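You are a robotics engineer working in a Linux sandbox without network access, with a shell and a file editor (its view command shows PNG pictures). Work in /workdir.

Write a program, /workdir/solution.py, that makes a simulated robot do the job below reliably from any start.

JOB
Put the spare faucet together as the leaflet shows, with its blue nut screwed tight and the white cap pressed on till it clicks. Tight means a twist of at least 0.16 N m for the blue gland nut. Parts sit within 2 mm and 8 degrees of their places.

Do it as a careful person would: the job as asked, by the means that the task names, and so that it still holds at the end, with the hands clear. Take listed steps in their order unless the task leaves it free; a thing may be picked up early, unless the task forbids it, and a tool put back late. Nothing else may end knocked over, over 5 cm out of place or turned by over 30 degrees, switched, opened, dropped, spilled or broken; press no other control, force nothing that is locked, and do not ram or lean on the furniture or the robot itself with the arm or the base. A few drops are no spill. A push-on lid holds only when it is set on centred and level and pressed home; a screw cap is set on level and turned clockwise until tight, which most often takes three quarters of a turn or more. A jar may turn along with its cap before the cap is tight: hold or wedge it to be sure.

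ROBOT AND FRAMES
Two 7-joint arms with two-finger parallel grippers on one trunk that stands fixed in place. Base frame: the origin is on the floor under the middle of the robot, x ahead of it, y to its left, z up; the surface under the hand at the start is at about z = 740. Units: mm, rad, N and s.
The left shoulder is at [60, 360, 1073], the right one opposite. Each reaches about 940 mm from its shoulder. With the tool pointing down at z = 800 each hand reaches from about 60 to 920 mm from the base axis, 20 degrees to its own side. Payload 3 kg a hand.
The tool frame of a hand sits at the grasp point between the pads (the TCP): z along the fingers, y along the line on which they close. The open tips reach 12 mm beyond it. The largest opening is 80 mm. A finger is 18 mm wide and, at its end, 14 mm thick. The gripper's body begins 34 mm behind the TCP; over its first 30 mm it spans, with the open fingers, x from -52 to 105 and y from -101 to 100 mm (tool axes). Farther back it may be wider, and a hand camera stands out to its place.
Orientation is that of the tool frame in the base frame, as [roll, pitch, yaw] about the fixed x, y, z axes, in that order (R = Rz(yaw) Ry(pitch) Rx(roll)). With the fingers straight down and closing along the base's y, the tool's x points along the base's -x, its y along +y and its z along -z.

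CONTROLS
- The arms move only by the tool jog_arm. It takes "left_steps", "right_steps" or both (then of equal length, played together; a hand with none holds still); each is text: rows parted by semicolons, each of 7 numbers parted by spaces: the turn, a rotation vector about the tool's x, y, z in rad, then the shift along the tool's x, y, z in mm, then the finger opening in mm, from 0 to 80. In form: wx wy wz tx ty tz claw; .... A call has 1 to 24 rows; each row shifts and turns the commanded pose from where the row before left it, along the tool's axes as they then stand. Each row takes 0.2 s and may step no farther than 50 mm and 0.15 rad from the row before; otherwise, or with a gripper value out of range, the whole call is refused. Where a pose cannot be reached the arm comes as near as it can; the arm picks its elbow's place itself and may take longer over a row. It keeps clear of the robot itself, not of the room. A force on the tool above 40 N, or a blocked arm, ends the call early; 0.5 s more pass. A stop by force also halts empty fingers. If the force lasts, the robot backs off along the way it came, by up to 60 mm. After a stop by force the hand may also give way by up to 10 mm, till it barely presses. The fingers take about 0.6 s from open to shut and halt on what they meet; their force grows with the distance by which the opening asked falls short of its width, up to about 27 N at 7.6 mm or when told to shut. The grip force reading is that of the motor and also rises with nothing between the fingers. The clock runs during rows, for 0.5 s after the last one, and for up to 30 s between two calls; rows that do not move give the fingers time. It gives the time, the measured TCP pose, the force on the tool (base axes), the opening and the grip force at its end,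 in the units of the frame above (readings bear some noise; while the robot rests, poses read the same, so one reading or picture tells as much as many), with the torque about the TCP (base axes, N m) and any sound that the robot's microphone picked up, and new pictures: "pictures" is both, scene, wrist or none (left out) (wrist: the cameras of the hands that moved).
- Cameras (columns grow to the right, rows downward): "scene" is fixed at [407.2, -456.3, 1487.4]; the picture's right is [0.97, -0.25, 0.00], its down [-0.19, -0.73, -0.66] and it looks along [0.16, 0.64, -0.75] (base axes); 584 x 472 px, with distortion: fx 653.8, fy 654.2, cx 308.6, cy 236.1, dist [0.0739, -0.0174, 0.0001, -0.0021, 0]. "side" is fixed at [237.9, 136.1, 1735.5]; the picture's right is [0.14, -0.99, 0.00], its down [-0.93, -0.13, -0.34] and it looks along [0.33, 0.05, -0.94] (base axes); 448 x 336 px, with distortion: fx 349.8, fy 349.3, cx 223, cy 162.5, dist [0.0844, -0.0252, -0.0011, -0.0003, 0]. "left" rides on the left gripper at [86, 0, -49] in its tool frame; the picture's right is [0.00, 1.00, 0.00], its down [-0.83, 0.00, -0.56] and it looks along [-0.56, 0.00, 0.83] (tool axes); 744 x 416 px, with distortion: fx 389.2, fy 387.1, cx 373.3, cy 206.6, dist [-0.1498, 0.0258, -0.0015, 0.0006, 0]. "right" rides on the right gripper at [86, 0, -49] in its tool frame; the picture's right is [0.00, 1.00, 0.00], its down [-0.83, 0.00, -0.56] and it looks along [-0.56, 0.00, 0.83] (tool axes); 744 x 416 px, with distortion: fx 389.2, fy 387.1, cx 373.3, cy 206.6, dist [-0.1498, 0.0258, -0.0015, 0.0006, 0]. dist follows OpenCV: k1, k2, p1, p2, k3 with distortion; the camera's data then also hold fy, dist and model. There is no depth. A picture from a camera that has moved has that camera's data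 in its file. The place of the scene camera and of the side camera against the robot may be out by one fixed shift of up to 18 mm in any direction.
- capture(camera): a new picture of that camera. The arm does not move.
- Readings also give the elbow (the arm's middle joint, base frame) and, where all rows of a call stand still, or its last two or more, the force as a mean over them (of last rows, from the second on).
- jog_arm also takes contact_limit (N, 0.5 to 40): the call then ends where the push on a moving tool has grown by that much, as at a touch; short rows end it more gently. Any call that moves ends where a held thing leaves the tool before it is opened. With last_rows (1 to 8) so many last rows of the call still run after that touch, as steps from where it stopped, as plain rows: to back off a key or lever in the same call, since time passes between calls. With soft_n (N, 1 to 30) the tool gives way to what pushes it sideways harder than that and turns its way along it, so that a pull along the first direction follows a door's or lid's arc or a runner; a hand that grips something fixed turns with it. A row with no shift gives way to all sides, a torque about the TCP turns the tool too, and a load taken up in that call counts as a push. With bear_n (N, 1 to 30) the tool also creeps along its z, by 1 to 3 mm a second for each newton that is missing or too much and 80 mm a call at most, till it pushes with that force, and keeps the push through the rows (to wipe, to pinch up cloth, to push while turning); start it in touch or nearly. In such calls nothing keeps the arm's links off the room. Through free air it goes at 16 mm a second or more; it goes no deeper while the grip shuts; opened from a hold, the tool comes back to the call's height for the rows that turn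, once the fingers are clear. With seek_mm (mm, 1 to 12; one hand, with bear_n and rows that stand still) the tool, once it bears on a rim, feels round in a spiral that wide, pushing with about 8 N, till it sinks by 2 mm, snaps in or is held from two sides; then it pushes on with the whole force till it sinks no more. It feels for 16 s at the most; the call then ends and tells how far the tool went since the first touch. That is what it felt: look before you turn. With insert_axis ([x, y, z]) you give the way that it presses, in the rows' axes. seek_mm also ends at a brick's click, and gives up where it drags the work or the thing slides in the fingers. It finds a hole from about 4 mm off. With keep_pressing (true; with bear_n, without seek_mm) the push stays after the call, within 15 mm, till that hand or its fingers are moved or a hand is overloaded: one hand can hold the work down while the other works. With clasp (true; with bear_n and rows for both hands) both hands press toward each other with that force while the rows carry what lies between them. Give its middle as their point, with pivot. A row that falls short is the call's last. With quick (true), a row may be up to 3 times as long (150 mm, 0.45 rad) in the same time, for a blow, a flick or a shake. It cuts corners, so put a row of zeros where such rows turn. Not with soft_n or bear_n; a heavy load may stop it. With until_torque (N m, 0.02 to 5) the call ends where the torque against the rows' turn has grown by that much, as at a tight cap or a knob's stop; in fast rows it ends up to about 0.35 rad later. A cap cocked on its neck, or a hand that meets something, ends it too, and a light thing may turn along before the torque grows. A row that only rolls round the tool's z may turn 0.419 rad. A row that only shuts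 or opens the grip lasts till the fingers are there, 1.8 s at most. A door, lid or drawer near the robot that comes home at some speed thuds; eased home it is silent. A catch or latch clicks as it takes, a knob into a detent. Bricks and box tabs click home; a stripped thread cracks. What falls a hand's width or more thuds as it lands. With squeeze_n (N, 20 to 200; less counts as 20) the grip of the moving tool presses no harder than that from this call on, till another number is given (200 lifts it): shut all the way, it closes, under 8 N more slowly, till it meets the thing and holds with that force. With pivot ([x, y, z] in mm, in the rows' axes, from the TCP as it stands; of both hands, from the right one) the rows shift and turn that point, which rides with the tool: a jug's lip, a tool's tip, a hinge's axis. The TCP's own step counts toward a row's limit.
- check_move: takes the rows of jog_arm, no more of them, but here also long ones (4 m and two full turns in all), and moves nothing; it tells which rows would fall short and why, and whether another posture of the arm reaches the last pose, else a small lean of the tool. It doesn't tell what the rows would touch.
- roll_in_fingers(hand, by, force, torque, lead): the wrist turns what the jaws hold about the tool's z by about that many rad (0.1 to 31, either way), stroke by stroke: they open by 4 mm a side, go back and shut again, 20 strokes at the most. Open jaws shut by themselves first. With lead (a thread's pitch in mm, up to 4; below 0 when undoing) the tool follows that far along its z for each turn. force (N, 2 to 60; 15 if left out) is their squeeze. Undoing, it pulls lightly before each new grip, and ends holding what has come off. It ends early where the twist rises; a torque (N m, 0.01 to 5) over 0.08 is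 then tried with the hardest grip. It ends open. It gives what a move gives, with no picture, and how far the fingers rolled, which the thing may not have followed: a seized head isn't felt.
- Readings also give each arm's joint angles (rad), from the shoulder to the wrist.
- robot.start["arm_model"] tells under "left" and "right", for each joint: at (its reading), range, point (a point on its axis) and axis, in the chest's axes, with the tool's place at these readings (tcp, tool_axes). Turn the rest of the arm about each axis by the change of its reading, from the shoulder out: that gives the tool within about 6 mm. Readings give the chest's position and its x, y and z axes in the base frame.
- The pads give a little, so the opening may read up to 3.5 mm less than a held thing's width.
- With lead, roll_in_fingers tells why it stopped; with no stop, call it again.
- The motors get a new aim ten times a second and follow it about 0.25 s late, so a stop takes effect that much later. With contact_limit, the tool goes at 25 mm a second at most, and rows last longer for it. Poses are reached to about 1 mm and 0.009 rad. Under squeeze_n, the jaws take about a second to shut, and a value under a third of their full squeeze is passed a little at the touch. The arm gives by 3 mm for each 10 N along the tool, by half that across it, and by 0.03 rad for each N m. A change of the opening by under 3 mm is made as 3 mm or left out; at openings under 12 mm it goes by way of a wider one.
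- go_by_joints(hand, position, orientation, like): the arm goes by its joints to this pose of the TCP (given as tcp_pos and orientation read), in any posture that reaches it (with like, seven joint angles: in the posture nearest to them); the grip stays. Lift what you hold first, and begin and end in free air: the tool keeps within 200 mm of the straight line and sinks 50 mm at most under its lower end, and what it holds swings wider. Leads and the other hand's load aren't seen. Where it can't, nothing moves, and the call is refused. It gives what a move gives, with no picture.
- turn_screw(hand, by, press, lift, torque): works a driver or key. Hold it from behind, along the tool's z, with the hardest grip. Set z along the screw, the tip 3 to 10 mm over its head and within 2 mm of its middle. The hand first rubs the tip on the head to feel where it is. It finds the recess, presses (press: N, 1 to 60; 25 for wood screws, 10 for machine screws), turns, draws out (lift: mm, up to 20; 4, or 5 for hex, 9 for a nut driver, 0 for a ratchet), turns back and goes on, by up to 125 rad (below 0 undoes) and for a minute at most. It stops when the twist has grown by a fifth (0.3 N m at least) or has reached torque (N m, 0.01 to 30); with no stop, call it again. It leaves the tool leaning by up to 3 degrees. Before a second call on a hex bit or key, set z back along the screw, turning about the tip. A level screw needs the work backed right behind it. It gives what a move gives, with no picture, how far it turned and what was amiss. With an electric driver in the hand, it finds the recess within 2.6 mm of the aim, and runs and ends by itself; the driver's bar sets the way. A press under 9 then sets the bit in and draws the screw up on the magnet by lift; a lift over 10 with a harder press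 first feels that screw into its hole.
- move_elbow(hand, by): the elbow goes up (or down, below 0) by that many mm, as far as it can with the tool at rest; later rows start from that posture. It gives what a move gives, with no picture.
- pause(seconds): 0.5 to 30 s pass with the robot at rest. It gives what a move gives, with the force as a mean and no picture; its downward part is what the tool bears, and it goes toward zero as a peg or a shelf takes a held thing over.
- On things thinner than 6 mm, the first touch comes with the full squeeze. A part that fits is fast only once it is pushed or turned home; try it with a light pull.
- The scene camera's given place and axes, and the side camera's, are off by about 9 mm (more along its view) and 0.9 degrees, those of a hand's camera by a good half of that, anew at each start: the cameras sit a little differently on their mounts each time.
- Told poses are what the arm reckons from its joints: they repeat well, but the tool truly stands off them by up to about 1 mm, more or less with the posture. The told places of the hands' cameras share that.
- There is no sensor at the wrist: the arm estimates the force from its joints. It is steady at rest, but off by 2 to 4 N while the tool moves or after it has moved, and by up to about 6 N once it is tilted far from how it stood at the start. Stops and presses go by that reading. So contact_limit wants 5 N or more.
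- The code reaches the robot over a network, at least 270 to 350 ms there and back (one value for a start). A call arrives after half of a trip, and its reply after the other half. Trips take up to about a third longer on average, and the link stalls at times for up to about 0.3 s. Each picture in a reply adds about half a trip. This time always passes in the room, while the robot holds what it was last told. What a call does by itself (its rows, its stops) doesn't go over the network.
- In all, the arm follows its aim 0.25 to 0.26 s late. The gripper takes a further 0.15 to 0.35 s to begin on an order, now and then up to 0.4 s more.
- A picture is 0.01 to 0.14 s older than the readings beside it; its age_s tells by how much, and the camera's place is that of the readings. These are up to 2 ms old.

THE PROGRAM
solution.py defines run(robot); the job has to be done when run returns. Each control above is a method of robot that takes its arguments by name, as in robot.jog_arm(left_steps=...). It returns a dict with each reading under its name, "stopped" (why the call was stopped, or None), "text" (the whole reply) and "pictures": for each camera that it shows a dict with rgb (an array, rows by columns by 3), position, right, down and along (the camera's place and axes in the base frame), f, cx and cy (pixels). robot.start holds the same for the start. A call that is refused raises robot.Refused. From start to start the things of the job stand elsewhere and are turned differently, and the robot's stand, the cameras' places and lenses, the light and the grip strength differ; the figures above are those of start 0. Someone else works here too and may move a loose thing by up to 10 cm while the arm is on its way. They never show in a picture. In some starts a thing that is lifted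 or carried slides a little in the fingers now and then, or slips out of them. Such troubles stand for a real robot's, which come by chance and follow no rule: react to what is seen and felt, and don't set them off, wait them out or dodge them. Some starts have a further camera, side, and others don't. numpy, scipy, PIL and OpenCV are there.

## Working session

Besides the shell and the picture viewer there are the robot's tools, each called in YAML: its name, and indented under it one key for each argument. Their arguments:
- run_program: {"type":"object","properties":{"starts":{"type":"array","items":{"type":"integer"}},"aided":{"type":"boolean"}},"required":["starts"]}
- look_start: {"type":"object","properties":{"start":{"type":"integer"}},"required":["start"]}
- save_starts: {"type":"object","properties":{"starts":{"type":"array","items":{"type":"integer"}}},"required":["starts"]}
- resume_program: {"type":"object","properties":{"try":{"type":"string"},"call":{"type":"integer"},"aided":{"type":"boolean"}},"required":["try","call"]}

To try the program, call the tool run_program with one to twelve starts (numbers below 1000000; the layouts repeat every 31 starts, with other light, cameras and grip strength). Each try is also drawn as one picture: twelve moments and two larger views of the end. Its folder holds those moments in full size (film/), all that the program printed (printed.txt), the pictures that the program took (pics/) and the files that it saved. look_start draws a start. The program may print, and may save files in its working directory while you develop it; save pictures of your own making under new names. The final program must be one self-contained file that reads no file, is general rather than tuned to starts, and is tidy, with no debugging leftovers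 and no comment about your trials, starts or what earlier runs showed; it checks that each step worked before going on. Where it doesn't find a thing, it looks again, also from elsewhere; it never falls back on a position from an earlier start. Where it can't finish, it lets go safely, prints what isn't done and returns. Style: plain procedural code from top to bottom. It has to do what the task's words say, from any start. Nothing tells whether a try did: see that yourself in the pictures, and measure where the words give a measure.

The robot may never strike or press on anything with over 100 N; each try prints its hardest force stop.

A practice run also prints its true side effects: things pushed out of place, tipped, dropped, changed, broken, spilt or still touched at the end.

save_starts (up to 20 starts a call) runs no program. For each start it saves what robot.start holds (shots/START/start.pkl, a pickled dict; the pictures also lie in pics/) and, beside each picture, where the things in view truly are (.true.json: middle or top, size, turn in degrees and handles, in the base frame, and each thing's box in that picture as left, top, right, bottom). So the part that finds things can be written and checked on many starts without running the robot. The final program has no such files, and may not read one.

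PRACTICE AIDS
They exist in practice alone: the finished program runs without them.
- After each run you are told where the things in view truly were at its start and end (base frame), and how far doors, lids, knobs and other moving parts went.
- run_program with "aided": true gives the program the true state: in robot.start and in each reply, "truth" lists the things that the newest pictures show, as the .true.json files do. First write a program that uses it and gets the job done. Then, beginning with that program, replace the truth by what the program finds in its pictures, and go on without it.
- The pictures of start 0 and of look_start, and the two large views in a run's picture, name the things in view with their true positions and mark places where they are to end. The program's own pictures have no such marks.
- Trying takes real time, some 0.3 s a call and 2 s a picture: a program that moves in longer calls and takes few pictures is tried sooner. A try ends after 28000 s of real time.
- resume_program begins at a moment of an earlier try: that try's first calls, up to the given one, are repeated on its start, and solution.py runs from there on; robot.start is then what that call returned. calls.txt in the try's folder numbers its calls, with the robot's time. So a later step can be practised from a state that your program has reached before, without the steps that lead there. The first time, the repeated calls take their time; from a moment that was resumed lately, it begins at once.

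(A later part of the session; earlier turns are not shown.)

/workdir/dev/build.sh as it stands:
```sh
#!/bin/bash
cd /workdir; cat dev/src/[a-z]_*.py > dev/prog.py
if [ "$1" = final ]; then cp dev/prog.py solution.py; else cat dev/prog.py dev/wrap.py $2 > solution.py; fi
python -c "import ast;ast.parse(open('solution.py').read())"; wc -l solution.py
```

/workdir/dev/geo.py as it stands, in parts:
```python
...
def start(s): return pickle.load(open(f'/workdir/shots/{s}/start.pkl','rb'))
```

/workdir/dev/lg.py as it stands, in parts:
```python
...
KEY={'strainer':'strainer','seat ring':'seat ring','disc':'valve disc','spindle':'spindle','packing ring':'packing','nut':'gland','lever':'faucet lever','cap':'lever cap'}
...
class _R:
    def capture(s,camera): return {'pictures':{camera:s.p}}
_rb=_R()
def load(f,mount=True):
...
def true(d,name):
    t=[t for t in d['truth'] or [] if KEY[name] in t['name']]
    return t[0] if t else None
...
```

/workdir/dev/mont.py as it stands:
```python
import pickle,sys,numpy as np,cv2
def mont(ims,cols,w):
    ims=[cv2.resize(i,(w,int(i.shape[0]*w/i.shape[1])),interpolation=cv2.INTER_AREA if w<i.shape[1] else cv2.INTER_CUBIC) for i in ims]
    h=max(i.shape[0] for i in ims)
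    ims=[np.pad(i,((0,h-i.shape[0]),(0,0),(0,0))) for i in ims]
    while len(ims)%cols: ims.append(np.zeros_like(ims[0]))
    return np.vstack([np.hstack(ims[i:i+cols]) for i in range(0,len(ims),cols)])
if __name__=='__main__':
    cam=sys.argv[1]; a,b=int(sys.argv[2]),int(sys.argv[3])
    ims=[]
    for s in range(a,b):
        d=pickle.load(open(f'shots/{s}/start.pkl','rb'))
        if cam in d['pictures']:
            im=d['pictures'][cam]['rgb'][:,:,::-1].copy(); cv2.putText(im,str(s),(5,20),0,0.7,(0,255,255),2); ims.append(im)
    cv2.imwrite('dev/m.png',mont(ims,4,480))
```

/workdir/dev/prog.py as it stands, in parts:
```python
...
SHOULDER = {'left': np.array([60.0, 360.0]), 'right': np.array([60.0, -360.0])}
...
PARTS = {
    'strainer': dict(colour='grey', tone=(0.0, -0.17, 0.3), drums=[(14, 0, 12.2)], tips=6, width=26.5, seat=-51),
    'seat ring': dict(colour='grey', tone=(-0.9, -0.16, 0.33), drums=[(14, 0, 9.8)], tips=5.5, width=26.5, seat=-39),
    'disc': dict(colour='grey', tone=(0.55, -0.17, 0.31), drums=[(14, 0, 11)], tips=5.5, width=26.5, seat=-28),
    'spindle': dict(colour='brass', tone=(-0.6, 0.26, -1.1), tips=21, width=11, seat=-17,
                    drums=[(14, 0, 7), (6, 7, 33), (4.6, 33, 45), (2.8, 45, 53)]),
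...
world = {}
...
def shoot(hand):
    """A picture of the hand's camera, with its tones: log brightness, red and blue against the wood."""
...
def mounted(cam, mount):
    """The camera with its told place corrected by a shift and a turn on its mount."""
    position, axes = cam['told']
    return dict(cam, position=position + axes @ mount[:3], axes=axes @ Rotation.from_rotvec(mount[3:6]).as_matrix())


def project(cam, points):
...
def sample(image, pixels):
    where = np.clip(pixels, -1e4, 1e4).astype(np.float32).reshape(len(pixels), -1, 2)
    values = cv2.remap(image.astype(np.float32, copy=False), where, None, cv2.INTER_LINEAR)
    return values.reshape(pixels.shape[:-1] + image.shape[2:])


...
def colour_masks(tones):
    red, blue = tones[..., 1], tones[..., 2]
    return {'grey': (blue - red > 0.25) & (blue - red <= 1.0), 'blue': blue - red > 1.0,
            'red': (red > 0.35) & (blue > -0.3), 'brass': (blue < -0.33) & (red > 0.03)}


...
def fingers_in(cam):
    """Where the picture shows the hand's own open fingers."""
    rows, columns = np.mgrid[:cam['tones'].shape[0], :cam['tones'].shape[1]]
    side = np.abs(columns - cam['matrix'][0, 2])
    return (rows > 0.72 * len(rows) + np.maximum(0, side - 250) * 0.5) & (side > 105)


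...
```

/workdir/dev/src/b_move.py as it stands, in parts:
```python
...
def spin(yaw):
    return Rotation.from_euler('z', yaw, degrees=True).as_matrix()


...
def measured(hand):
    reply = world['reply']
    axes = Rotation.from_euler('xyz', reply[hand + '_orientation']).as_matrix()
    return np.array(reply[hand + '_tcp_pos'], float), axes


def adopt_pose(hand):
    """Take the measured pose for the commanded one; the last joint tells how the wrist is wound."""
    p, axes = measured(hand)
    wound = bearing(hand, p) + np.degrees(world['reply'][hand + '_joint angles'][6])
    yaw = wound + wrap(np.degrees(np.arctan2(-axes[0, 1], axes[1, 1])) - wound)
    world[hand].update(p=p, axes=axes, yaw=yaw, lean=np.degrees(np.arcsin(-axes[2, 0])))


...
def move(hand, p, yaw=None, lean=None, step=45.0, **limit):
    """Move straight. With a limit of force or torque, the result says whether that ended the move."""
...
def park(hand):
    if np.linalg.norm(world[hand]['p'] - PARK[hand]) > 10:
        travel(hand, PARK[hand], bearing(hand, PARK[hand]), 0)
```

```bash
cd /workdir; cat > dev/trace.py <<'E'
import sys; sys.path.insert(0,'dev')
from lg import *
run=glob.glob(f'runs/{sys.argv[1]}*')[0]; last={}
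for f in sorted(glob.glob(run+'/p*.pkl')):
    d=pickle.load(open(f,'rb'))
    for n in sys.argv[2:]:
        t=true(d,n)
        if t:
            s=(t['centre'],t['yaw'],t['tilt'])
            if s!=last.get(n): print(os.path.basename(f)[:-4],n,*s,'| hand',np.round(d['arm']['p']),round(d['arm']['yaw']),round(d['arm']['lean']), round(d['world']['held']['turned']) if 'held' in d['world'] else '')
            last[n]=s
E
python dev/trace.py 023_start148 disc spindle; python dev/trace.py 023_start129 disc spindle; python -c "
import json;j=json.load(open('/workdir/shots/5/pics/000_scene.true.json'));print(j.keys())"; python dev/lg.py 023_start129 2 2 3
```

```text
p001_strainer_survey disc [765.0, -77.0, 745.0] 103.0 0 | hand [ 475.  332. 1051.] -3 -18 
p001_strainer_survey spindle [679.0, 79.0, 766.0] -90.0 0 | hand [ 475.  332. 1051.] -3 -18 
p030_disc_take disc [765.0, -77.0, 746.0] 103.0 0 | hand [765. -77. 758.] 20 0 -97
p031_disc_take disc [530.0, 140.0, 745.0] 130.0 0 | hand [530. 140. 814.] 40 8 
p033_disc_take disc [530.0, 140.0, 746.0] 130.0 0 | hand [530. 140. 759.] 40 8 -90
p034_disc_put_on disc [820.0, 69.0, 861.0] 96.0 0 | hand [820.  69. 876.] 0 8 -90
p035_disc_look_at_faucet disc [820.0, 70.0, 842.0] 97.0 12 | hand [819. 129. 921.] 59 0 
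p038_spindle_take spindle [679.0, 79.0, 767.0] -90.0 0 | hand [679.  79. 774.] -10 8 10
p039_spindle_put_on spindle [820.0, 70.0, 881.0] -79.0 0 | hand [820.  69. 891.] 0 8 10
p040_spindle_look_at_faucet disc [820.0, 70.0, 822.0] 100.0 0 | hand [819. 129. 921.] 59 0 
p040_spindle_look_at_faucet spindle [820.0, 70.0, 854.0] -79.0 0 | hand [819. 129. 921.] 59 0 
p041_packingring_take spindle [820.0, 70.0, 854.0] -91.0 0 | hand [649. 243. 814.] -10 8 
p050_nut_look_at_faucet spindle [820.0, 70.0, 854.0] -90.0 0 | hand [807. 101. 936.] 59 0 
p001_strainer_survey disc [653.0, -18.0, 745.0] 54.0 0 | hand [ 475.  332. 1051.] -3 -18 
p001_strainer_survey spindle [731.0, 195.0, 766.0] -15.0 0 | hand [ 475.  332. 1051.] -3 -18 
p033_disc_take disc [653.0, -18.0, 746.0] 54.0 0 | hand [652. -18. 758.] 90 0 -37
p034_disc_put_on disc [720.0, 70.0, 859.0] -86.0 0 | hand [719.  71. 875.] -53 0 -37
p035_disc_look_at_faucet disc [720.0, 70.0, 822.0] -85.0 0 | hand [775.  70. 921.] 0 0 
p038_spindle_take spindle [731.0, 195.0, 767.0] -15.0 0 | hand [730. 195. 773.] -50 0 50
p039_spindle_put_on spindle [719.0, 71.0, 883.0] 35.0 0 | hand [719.  70. 890.] 0 0 50
p040_spindle_look_at_faucet spindle [720.0, 70.0, 854.0] 35.0 0 | hand [775.  70. 921.] 0 0 
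p041_packingring_take spindle [720.0, 71.0, 854.0] 91.0 0 | hand [595. 194. 813.] -20 0 
p045_packingring_look_at_faucet spindle [720.0, 71.0, 854.0] 90.0 0 | hand [745.  70. 936.] 0 0 
dict_keys(['time_s', 'things'])
```

View /workdir/dev/m.png

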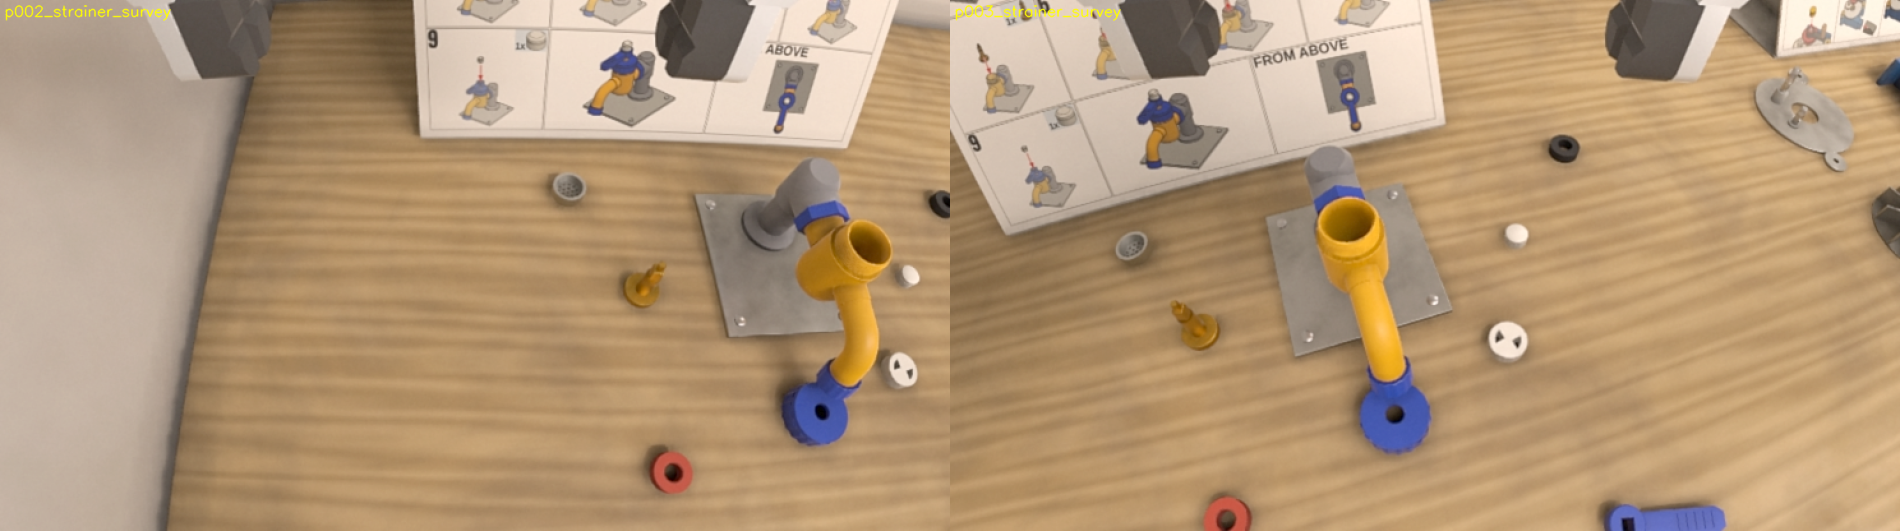

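```bash
cd /workdir; cat > /tmp/a.py <<'E'
import sys; sys.path.insert(0,'dev')
from lg import *
import lg
L=pickle.load(open('dev/layouts.pkl','rb')); bores={}
for s in range(31):
    best=None
    for st in (s,s+31,s+62):
        if not os.path.exists(f'shots/{st}/start.pkl'): continue
        d=pickle.load(open(f'shots/{st}/start.pkl','rb'))
        for c,p in d['pictures'].items():
            world['robot']=lg._rb; lg._rb.p=p; world[c]=dict(mount=np.zeros(6))
            try: cam=shoot(c)
            except Exception as e: continue
            # orange mass at the faucet's height
            o=cv2.morphologyEx(((cam['tones'][...,2]<-0.6)&(cam['tones'][...,1]>0.05)).astype(np.float32),cv2.MORPH_OPEN,np.ones((3,3)))
            for bx in (620,670,720,770,820,870):
                for by in (20,70,120,170,220):
                    pts=np.array([(bx+x,by,z) for x,z in[(0,830),(0,815),(-25,815),(-40,812),(-55,808)]])
                    pp=project(cam,pts)
                    v=sample(cv2.GaussianBlur(o,(0,0),5),pp).mean()
                    bores.setdefault(s,{}).setdefault((bx,by),0); bores[s][bx,by]+=v
out={}
for s in range(31):
    b=max(bores[s],key=bores[s].get); out[s]=b; near=[]
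    for n,k in KEY.items():
        t=[t for m,t in L[s].items() if k in m][0]; c=np.array(t['centre'][:2],float)
        if n=='lever': c-=28.5*spin(t['yaw'])[:2,0]
        r=c-b; d=np.hypot(r[0]-np.clip(r[0],-70,55),r[1])
        if d<62: near.append(f"{n}({r[0]:.0f},{r[1]:.0f})"+(f"y{t['yaw']:.0f}" if n=='lever' else ''))
    print(s,b,round(bores[s][b],1),*near)
pickle.dump(out,open('dev/bores.pkl','wb'))
E
python /tmp/a.py 2>&1 | grep -v Warn
```

```text
0 (720, 170) 7.8 lever(-75,61)y32
1 (670, 70) 5.7
2 (720, 120) 6.0 spindle(-80,43) packing ring(-79,-40)
3 (670, 120) 2.8
4 (720, 70) 2.6 seat ring(-103,-33)
5 (720, 70) 3.1 nut(-94,4)
6 (670, 70) 3.0 disc(-70,27)
7 (770, 70) 1.9
8 (720, 70) 2.8
9 (720, 70) 2.7
10 (720, 170) 2.3
11 (720, 70) 3.0
12 (670, 70) 3.2 strainer(-113,26)
13 (770, 70) 3.1
14 (770, 70) 3.2 spindle(-64,43)
15 (720, 70) 2.8
16 (720, 70) 3.0
17 (720, 170) 2.7
18 (720, 70) 2.9 packing ring(-99,15)
19 (670, 170) 2.5
20 (670, 120) 3.2
21 (670, 70) 2.9
22 (720, 120) 2.8
23 (670, 120) 2.2
24 (820, 70) 1.9
25 (720, 170) 2.5 cap(-97,25)
26 (670, 70) 2.7 packing ring(-109,23)
27 (670, 70) 3.2 strainer(-118,-8) spindle(-47,27)
28 (670, 120) 3.0 nut(-123,23)
29 (720, 70) 2.7 seat ring(-92,27)
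30 (720, 70) 2.3 spindle(-111,11)
```

```bash
cd /workdir; cat > /tmp/a.py <<'E'
import sys; sys.path.insert(0,'dev')
from lg import *
run='runs/023_start148'; W=pickle.load(open(run+'/world.pkl','rb')); bore=W['bore']
x,z=np.meshgrid(np.arange(-110,110,0.25),np.arange(120,-5,-0.25))
g=np.stack([x+bore[0],np.full(x.shape,bore[1]),z+740],-1); ims=[]
def grid(im):
    for xx in range(-100,110,10): cv2.line(im,(int((xx+110)*4),0),(int((xx+110)*4),500),(0,0,255) if xx%50==0 else (90,90,90))
    for zz in range(0,120,10): cv2.line(im,(0,int((120-zz)*4)),(880,int((120-zz)*4)),(0,0,255) if zz%50==0 else (90,90,90))
    return im
acc=np.zeros(x.shape); cnt=np.zeros(x.shape)
for f in sorted(glob.glob(run+'/p0[0-4]*.pkl')):
    d=load(f); cam=d['cam']
    if d['n']<13: cam=mounted(cam,W['left']['mount'])
    if d['hand']=='right' and 'calib' in f: continue
    px=project(cam,g); ok=(sample(~fingers_in(cam),px)>0.9)&(((g-cam['position'])@cam['axes'][:,2])>20)
    if 'held' in d['world']: continue
    m=colour_masks(cam['tones']); v=sample(m['brass']|m['blue'],px)
    acc+=ok*(v<0.5); cnt+=ok
    if d['hand']=='right' and len(ims)<1 or d['n']==4: ims.append(grid(sample(d['rgb'],px).astype(np.uint8)[:,:,::-1].copy()))
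ims.append(grid(cv2.cvtColor((255*np.exp(-acc/1.0)*(cnt>3)).astype(np.uint8),cv2.COLOR_GRAY2BGR)))
d=load(glob.glob(run+'/p026*')[0]); ims.append(grid(sample(d['rgb'],project(d['cam'],g)).astype(np.uint8)[:,:,::-1].copy()))
cv2.imwrite('dev/m.png',np.vstack([np.hstack(ims[:2]),np.hstack(ims[2:4])]))
E
python /tmp/a.py
cat > /tmp/x.py <<'E'

def run(robot):
    world.clear(); world.update(robot=robot, reply=robot.start, parts={}, todo=list(PARTS))
    for hand in SHOULDER:
        world[hand] = dict(opening=40.0, mount=np.zeros(6)); adopt_pose(hand)
    park('right')
    for lean in (0,16,24,32,42,-42,-48,-54,-62,-72):
        x=430 if lean<0 else 520
        move('left',(x,400,830),0,lean)
        move('left',(x,400,810 if abs(lean)>30 else 780),0,lean)
        move('left',(x,400,742),step=2.5,contact_limit=6)
        r=world['reply']; print(lean,round(r['left_tcp_pos'][2]-740,1),r['left_contact_force'],r['left_wrist_torque'])
        move('left',(x,400,830))
    move('left',(450,200,950),90,-90); move('right',(400,-60,1000),90,50)
    for k,(p,y,l) in enumerate([((450,200,950),0,0),((450,200,950),60,0)]):
        move('left',p,y,l); pic=robot.capture(camera='right')['pictures']['right']
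        _pickle.dump((pic,measured('left')),open(f'hand{k}.pkl','wb'))
E
dev/build.sh dev /tmp/x.py
```

```text
1076 solution.pyTraceback (most recent call last):
  File "/tmp/a.py", line 22, in <module>
    cv2.imwrite('dev/m.png',np.vstack([np.hstack(ims[:2]),np.hstack(ims[2:4])]))
                            ~~~~~~~~~^^^^^^^^^^^^^^^^^^^^^^^^^^^^^^^^^^^^^^^^^^
    return _nx.concatenate(arrs, 0, dtype=dtype, casting=casting)
           ~~~~~~~~~~~~~~~^^^^^^^^^^^^^^^^^^^^^^^^^^^^^^^^^^^^^^^
ValueError: all the input array dimensions except for the concatenation axis must match exactly, but along dimension 1, the array at index 0 has size 1760 and the array at index 1 has size 880
```

View /workdir/dev/m.png

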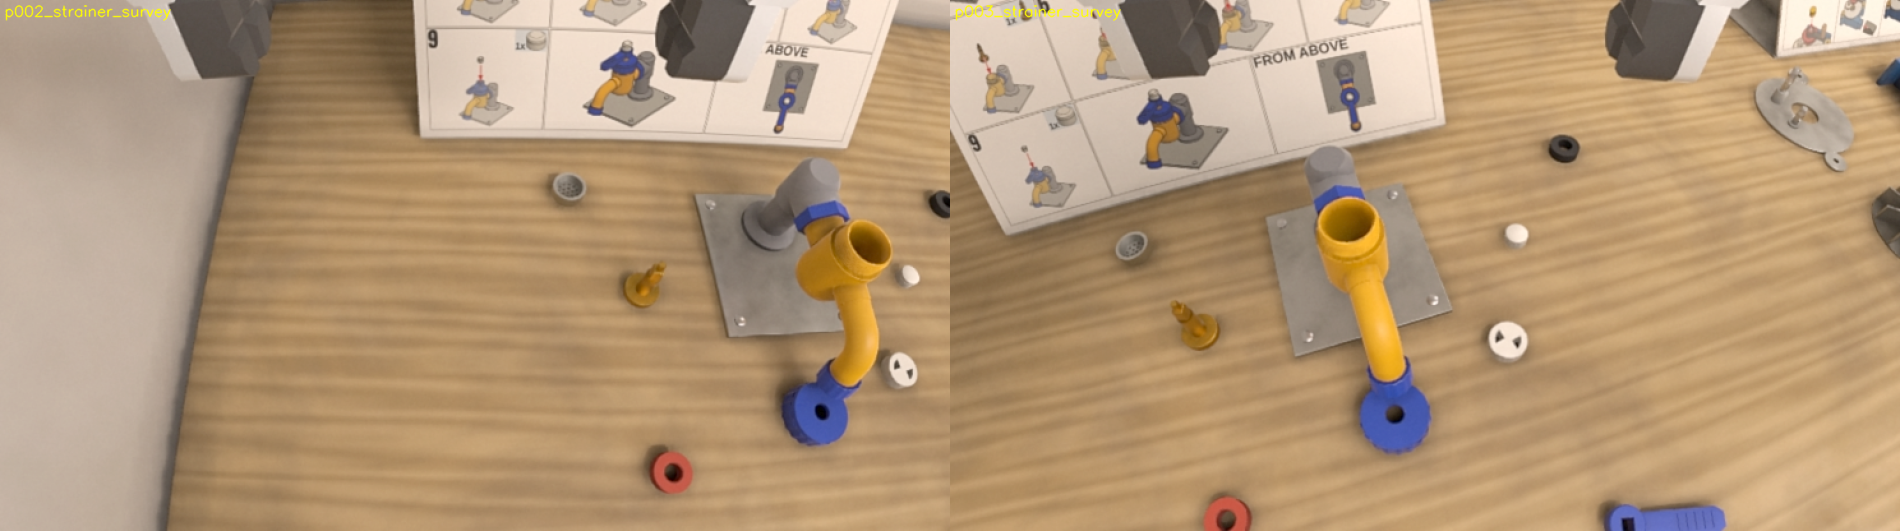

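run_program:
  starts: [5]
  aided: true

```text
start 5: the program crashed; ended at 39 s after 21 calls; force stops 0; side effects: none; picture: runs/024_start5/film.png
truly, at the start (base frame, mm): steel strainer cup middle [823.0, 243.0, 746.0], turned -134.0 degrees; black seat ring middle [812.0, -145.0, 745.0], turned 96.0 degrees; white valve disc middle [653.0, -18.0, 745.0], turned 54.0 degrees; brass spindle middle [731.0, 195.0, 766.0], turned -15.0 degrees; red packing ring middle [594.0, 194.0, 745.0], turned -19.0 degrees; blue faucet lever middle [503.0, -67.0, 746.0], turned -109.0 degrees; blue gland nut middle [626.0, 74.0, 748.0], turned -63.0 degrees; white lever cap middle [736.0, -61.0, 746.0], turned -2.0 degrees
truly, at the end (base frame, mm): steel strainer cup middle [823.0, 243.0, 746.0], turned -134.0 degrees; black seat ring middle [812.0, -145.0, 745.0], turned 96.0 degrees; white valve disc middle [653.0, -18.0, 745.0], turned 54.0 degrees; brass spindle middle [731.0, 195.0, 766.0], turned -15.0 degrees; red packing ring middle [594.0, 194.0, 745.0], turned -19.0 degrees; blue faucet lever middle [503.0, -67.0, 746.0], turned -109.0 degrees; blue gland nut middle [626.0, 74.0, 748.0], turned -63.0 degrees; white lever cap middle [736.0, -61.0, 746.0], turned -2.0 degrees; fan wheel middle [620.0, -460.0, 761.0], turned -90.0 degrees
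0 12.8 [0.2, -0.8, 2.1] [-0.03, -0.06, 0.1]
16 14.9 [0.7, 1.2, 1.7] [-0.06, 0.25, 0.16]
24 15.2 [1.3, 0.3, 0.4] [0.01, 0.1, 0.2]
32 66.7 [1.9, 1.6, 0.3] [-0.09, 0.04, 0.08]
Traceback (most recent call last):
  File "solution.py", line 1072, in run
    move('left',(x,400,830))
    ~~~~^^^^^^^^^^^^^^^^^^^^
  File "solution.py", line 123, in move
    raise Trouble('the arm fell short of its aim')
<run_path>.Trouble: the arm fell short of its aim
```

```bash
cd /workdir; tail -8 runs/024_start5/calls.txt | cut -c1-400; sed -i 's/np.hstack(ims\[2:4\])/np.hstack(ims[-2:])/' /tmp/a.py; python /tmp/a.py; python - <<'E'
import pickle,numpy as np
d=pickle.load(open('/workdir/shots/5/start.pkl','rb'))
for j in d['arm_model']['left']['joints'] if 'joints' in d['arm_model']['left'] else d['arm_model']['left']: print(j)
print({k:v for k,v in d['arm_model']['left'].items() if k!='joints'})
E
```

```text
14 27.4 s jog_arm
15 30.7 s jog_arm
16 32.2 s jog_arm
17 33.5 s jog_arm
18 34.8 s jog_arm
19 35.9 s jog_arm
20 37.3 s jog_arm
21 38.8 s jog_arm
at
range
point
axis
slides
tcp
tool_axes
{'at': [0.07906, -0.35465, 0.12497, 2.34939, 0.0473, 1.14371, 0.17785], 'range': [[-2.86234, 2.86234], [-1.72788, 1.72788], [-2.86234, 2.86234], [0.10472, 3.03687], [-2.86234, 2.86234], [-0.57596, 3.12414], [-3.64774, 2.07694]], 'point': [[60.0, 360.0, 0.0], [60.0, 360.0, 0.0], [-49.4, 368.7, 296.3], [26.3, 352.4, 324.8], [403.4, 281.1, 241.1], [403.4, 281.1, 241.1], [490.1, 265.6, 134.2]], 'axis': [[0.0, 0.0, -1.0], [0.0789, 0.9969, 0.0], [0.3462, -0.0274, -0.9378], [0.1948, 0.9799, 0.0433], [-0.8965, 0.16, 0.4132], [0.1758, 0.9844, 0.0002], [-0.0011, -0.0001, 1.0]], 'slides': [False, False, False, False, False, False, False], 'tcp': [490.2, 265.6, 34.2], 'tool_axes': [[-1.0, -0.0012, -0.0011], [-0.0012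, 1.0, 0.0001], [0.0011, 0.0001, -1.0]]}
```

View /workdir/dev/m.png

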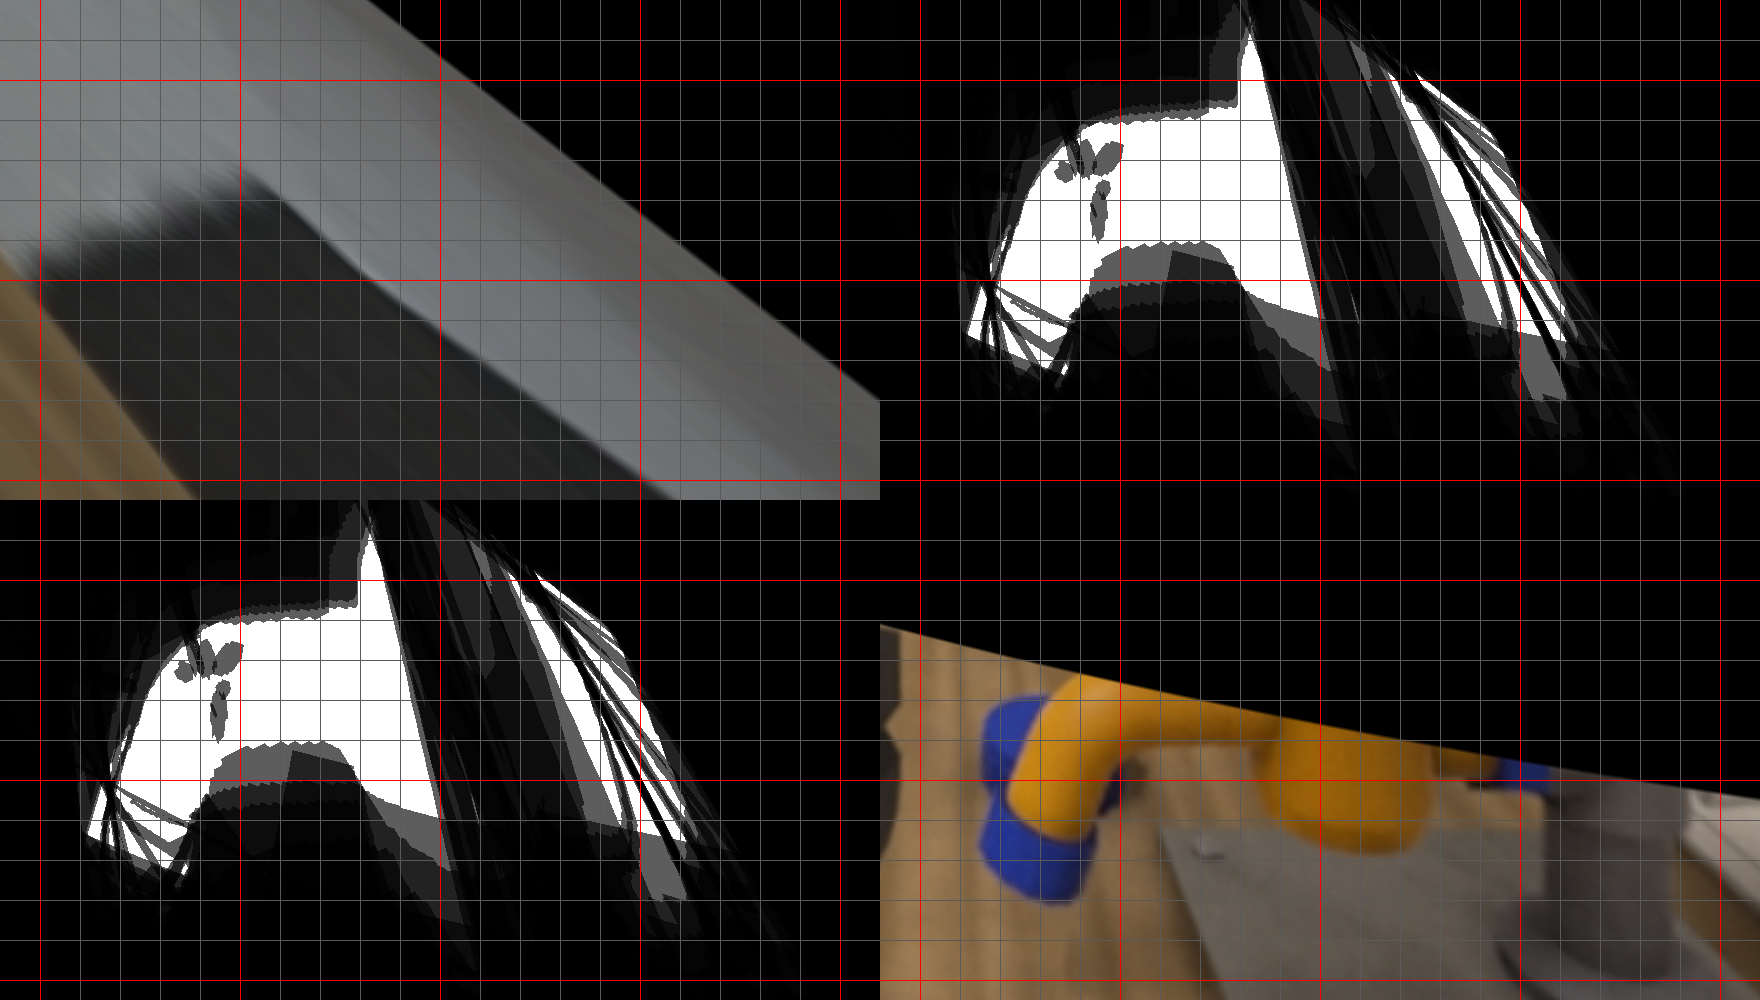

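View /workdir/runs/024_start5/film.png

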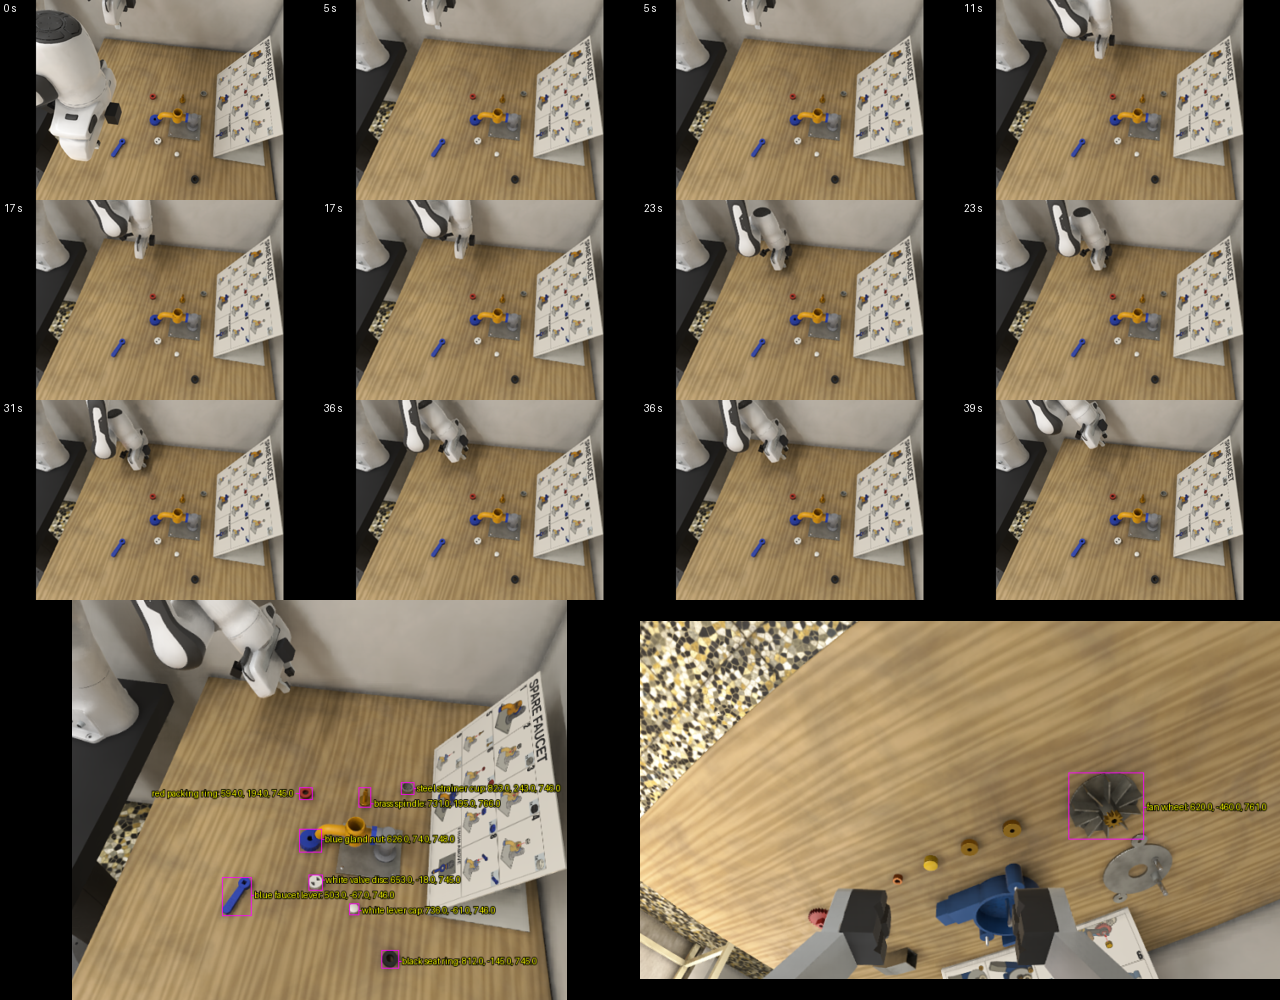

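```bash
cd /workdir; python - <<'E'
import pickle,numpy as np
for s in (0,5,17):
    d=pickle.load(open(f'/workdir/shots/{s}/start.pkl','rb'))
    for h in ('left','right'):
        m=d['arm_model'][h]; print(s,h,m['range'][4:],np.round(m['axis'][6],1),np.round(m['axis'][0],1),m['at'][6],np.round(d[h+'_orientation'],2),d[h+'_tcp_pos'])
E
cat > /tmp/x.py <<'E'

def run(robot):
    world.clear(); world.update(robot=robot, reply=robot.start, parts={}, todo=list(PARTS))
    for hand in SHOULDER:
        world[hand] = dict(opening=40.0, mount=np.zeros(6)); adopt_pose(hand)
    park('right')
    for lean in (28,34,42,-42,-48,-54,-62,-72):
        x=430 if lean<0 else 720
        move('left',(x,380,860),0,lean)
        move('left',(x,380,810 if abs(lean)>40 else 780),0,lean)
        t=move('left',(x,380,742),step=2.5,contact_limit=8)
        r=world['reply']; print(lean,t,round(r['left_tcp_pos'][2]-740,1),r['left_contact_force'],r['left_wrist_torque'],r['left_joint angles'][5])
        move('left',(x,380,860))
    move('left',(450,200,1000),0,0); move('right',(430,-80,960),70,50)
    for k,(p,y,l) in enumerate([((450,200,900),0,0),((450,200,900),-90,0)]):
        move('left',p,y,l); pic=robot.capture(camera='right')['pictures']['right']
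        _pickle.dump((pic,measured('left')),open(f'hand{k}.pkl','wb'))
E
dev/build.sh dev /tmp/x.py
```

```text
0 left [[-2.86234, 2.86234], [-0.57596, 3.12414], [-3.64774, 2.07694]] [ 0. -0.  1.] [ 0.  0. -1.] -0.04643 [-3.14  0.    3.14] [513.5, 381.5, 1024.8]
0 right [[-2.86234, 2.86234], [-0.57596, 3.12414], [-3.64774, 2.07694]] [-0.  0. -1.] [0. 0. 1.] 0.40212 [-3.14 -0.   -3.14] [666.1, -115.6, 1053.7]
5 left [[-2.86234, 2.86234], [-0.57596, 3.12414], [-3.64774, 2.07694]] [-0. -0.  1.] [ 0.  0. -1.] 0.17785 [ 3.14  0.   -3.14] [490.0, 265.6, 1107.2]
5 right [[-2.86234, 2.86234], [-0.57596, 3.12414], [-3.64774, 2.07694]] [-0.  0. -1.] [0. 0. 1.] 0.38781 [3.14 0.   3.14] [552.0, -155.6, 1119.4]
17 left [[-2.86234, 2.86234], [-0.57596, 3.12414], [-3.64774, 2.07694]] [ 0. -0.  1.] [ 0.  0. -1.] -0.39619 [ 3.14 -0.   -3.14] [434.7, 511.6, 1027.0]
17 right [[-2.86234, 2.86234], [-0.57596, 3.12414], [-3.64774, 2.07694]] [-0.  0. -1.] [0. 0. 1.] 0.72902 [ 3.14 -0.    3.14] [408.5, -36.7, 1078.5]
1076 solution.py
```

run_program:
  starts: [5]
  aided: true

```text
start 5: the program ran to its end; ended at 109 s after 45 calls; force stops 0; side effects: none; picture: runs/025_start5/film.png
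truly, at the start (base frame, mm): steel strainer cup middle [823.0, 243.0, 746.0], turned -134.0 degrees; black seat ring middle [812.0, -145.0, 745.0], turned 96.0 degrees; white valve disc middle [653.0, -18.0, 745.0], turned 54.0 degrees; brass spindle middle [731.0, 195.0, 766.0], turned -15.0 degrees; red packing ring middle [594.0, 194.0, 745.0], turned -19.0 degrees; blue faucet lever middle [503.0, -67.0, 746.0], turned -109.0 degrees; blue gland nut middle [626.0, 74.0, 748.0], turned -63.0 degrees; white lever cap middle [736.0, -61.0, 746.0], turned -2.0 degrees
truly, at the end (base frame, mm): steel strainer cup middle [823.0, 243.0, 746.0], turned -134.0 degrees; black seat ring middle [812.0, -145.0, 745.0], turned 96.0 degrees; white valve disc middle [653.0, -18.0, 745.0], turned 54.0 degrees; brass spindle middle [731.0, 195.0, 766.0], turned -15.0 degrees; red packing ring middle [594.0, 194.0, 745.0], turned -19.0 degrees; blue faucet lever middle [503.0, -67.0, 746.0], turned -109.0 degrees; blue gland nut middle [626.0, 74.0, 748.0], turned -63.0 degrees; white lever cap middle [736.0, -61.0, 746.0], turned -2.0 degrees
28 True 15.5 [0.0, -1.3, 1.2] [0.08, 0.07, 0.15] -0.161
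34 True 15.8 [2.0, -0.1, 0.1] [0.13, 0.06, 0.23] -0.319
42 True 25.8 [0.2, -0.2, -1.0] [0.15, -0.31, 0.16] -0.483
-42 True 15.4 [1.1, -0.5, 0.6] [-0.2, 0.09, -0.16] 1.084
-48 True 15.2 [0.2, -0.5, -0.2] [-0.08, 0.01, -0.18] 1.22
-54 True 16.0 [0.4, -0.6, 0.6] [-0.23, 0.01, -0.11] 1.347
-62 True 25.0 [0.2, -1.4, 1.4] [-0.22, 0.01, -0.37] 1.527
-72 True 35.3 [-0.1, -0.9, 1.1] [-0.16, -0.14, -0.37] 1.738
```

```bash
cd /workdir; cat > /tmp/a.py <<'E'
import sys; sys.path.insert(0,'dev')
from lg import *
import lg
ims=[]
for k in (0,1):
    pic,(P,A)=pickle.load(open(f'runs/025_start5/hand{k}.pkl','rb'))
    world['robot']=lg._rb; lg._rb.p=pic; world['right']=dict(mount=np.zeros(6)); cam=shoot('right')
    u,z=np.meshgrid(np.arange(-130,130,0.33),np.arange(-160,30,0.33))
    q=np.stack([u,0*u,z],-1) if k==0 else np.stack([0*u,u,z],-1)
    im=sample(pic['rgb'],project(cam,q@A.T+P)).astype(np.uint8)[:,:,::-1].copy()
    for xx in range(-120,130,20): cv2.line(im,(int((xx+130)*3.03),0),(int((xx+130)*3.03),600),(0,0,255) if xx==0 else (120,120,0))
    for zz in range(-160,30,20): cv2.line(im,(0,int((zz+160)*3.03)),(800,int((zz+160)*3.03)),(0,0,255) if zz==0 else (120,120,0))
    ims.append(im); print((cam['position']-P)@A)
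cv2.imwrite('dev/m.png',np.hstack(ims))
E
python /tmp/a.py
```

```text
[  55.30226286 -367.78067781  -26.5752282 ]
[-367.04619017  -54.78316783  -26.64692858]
```

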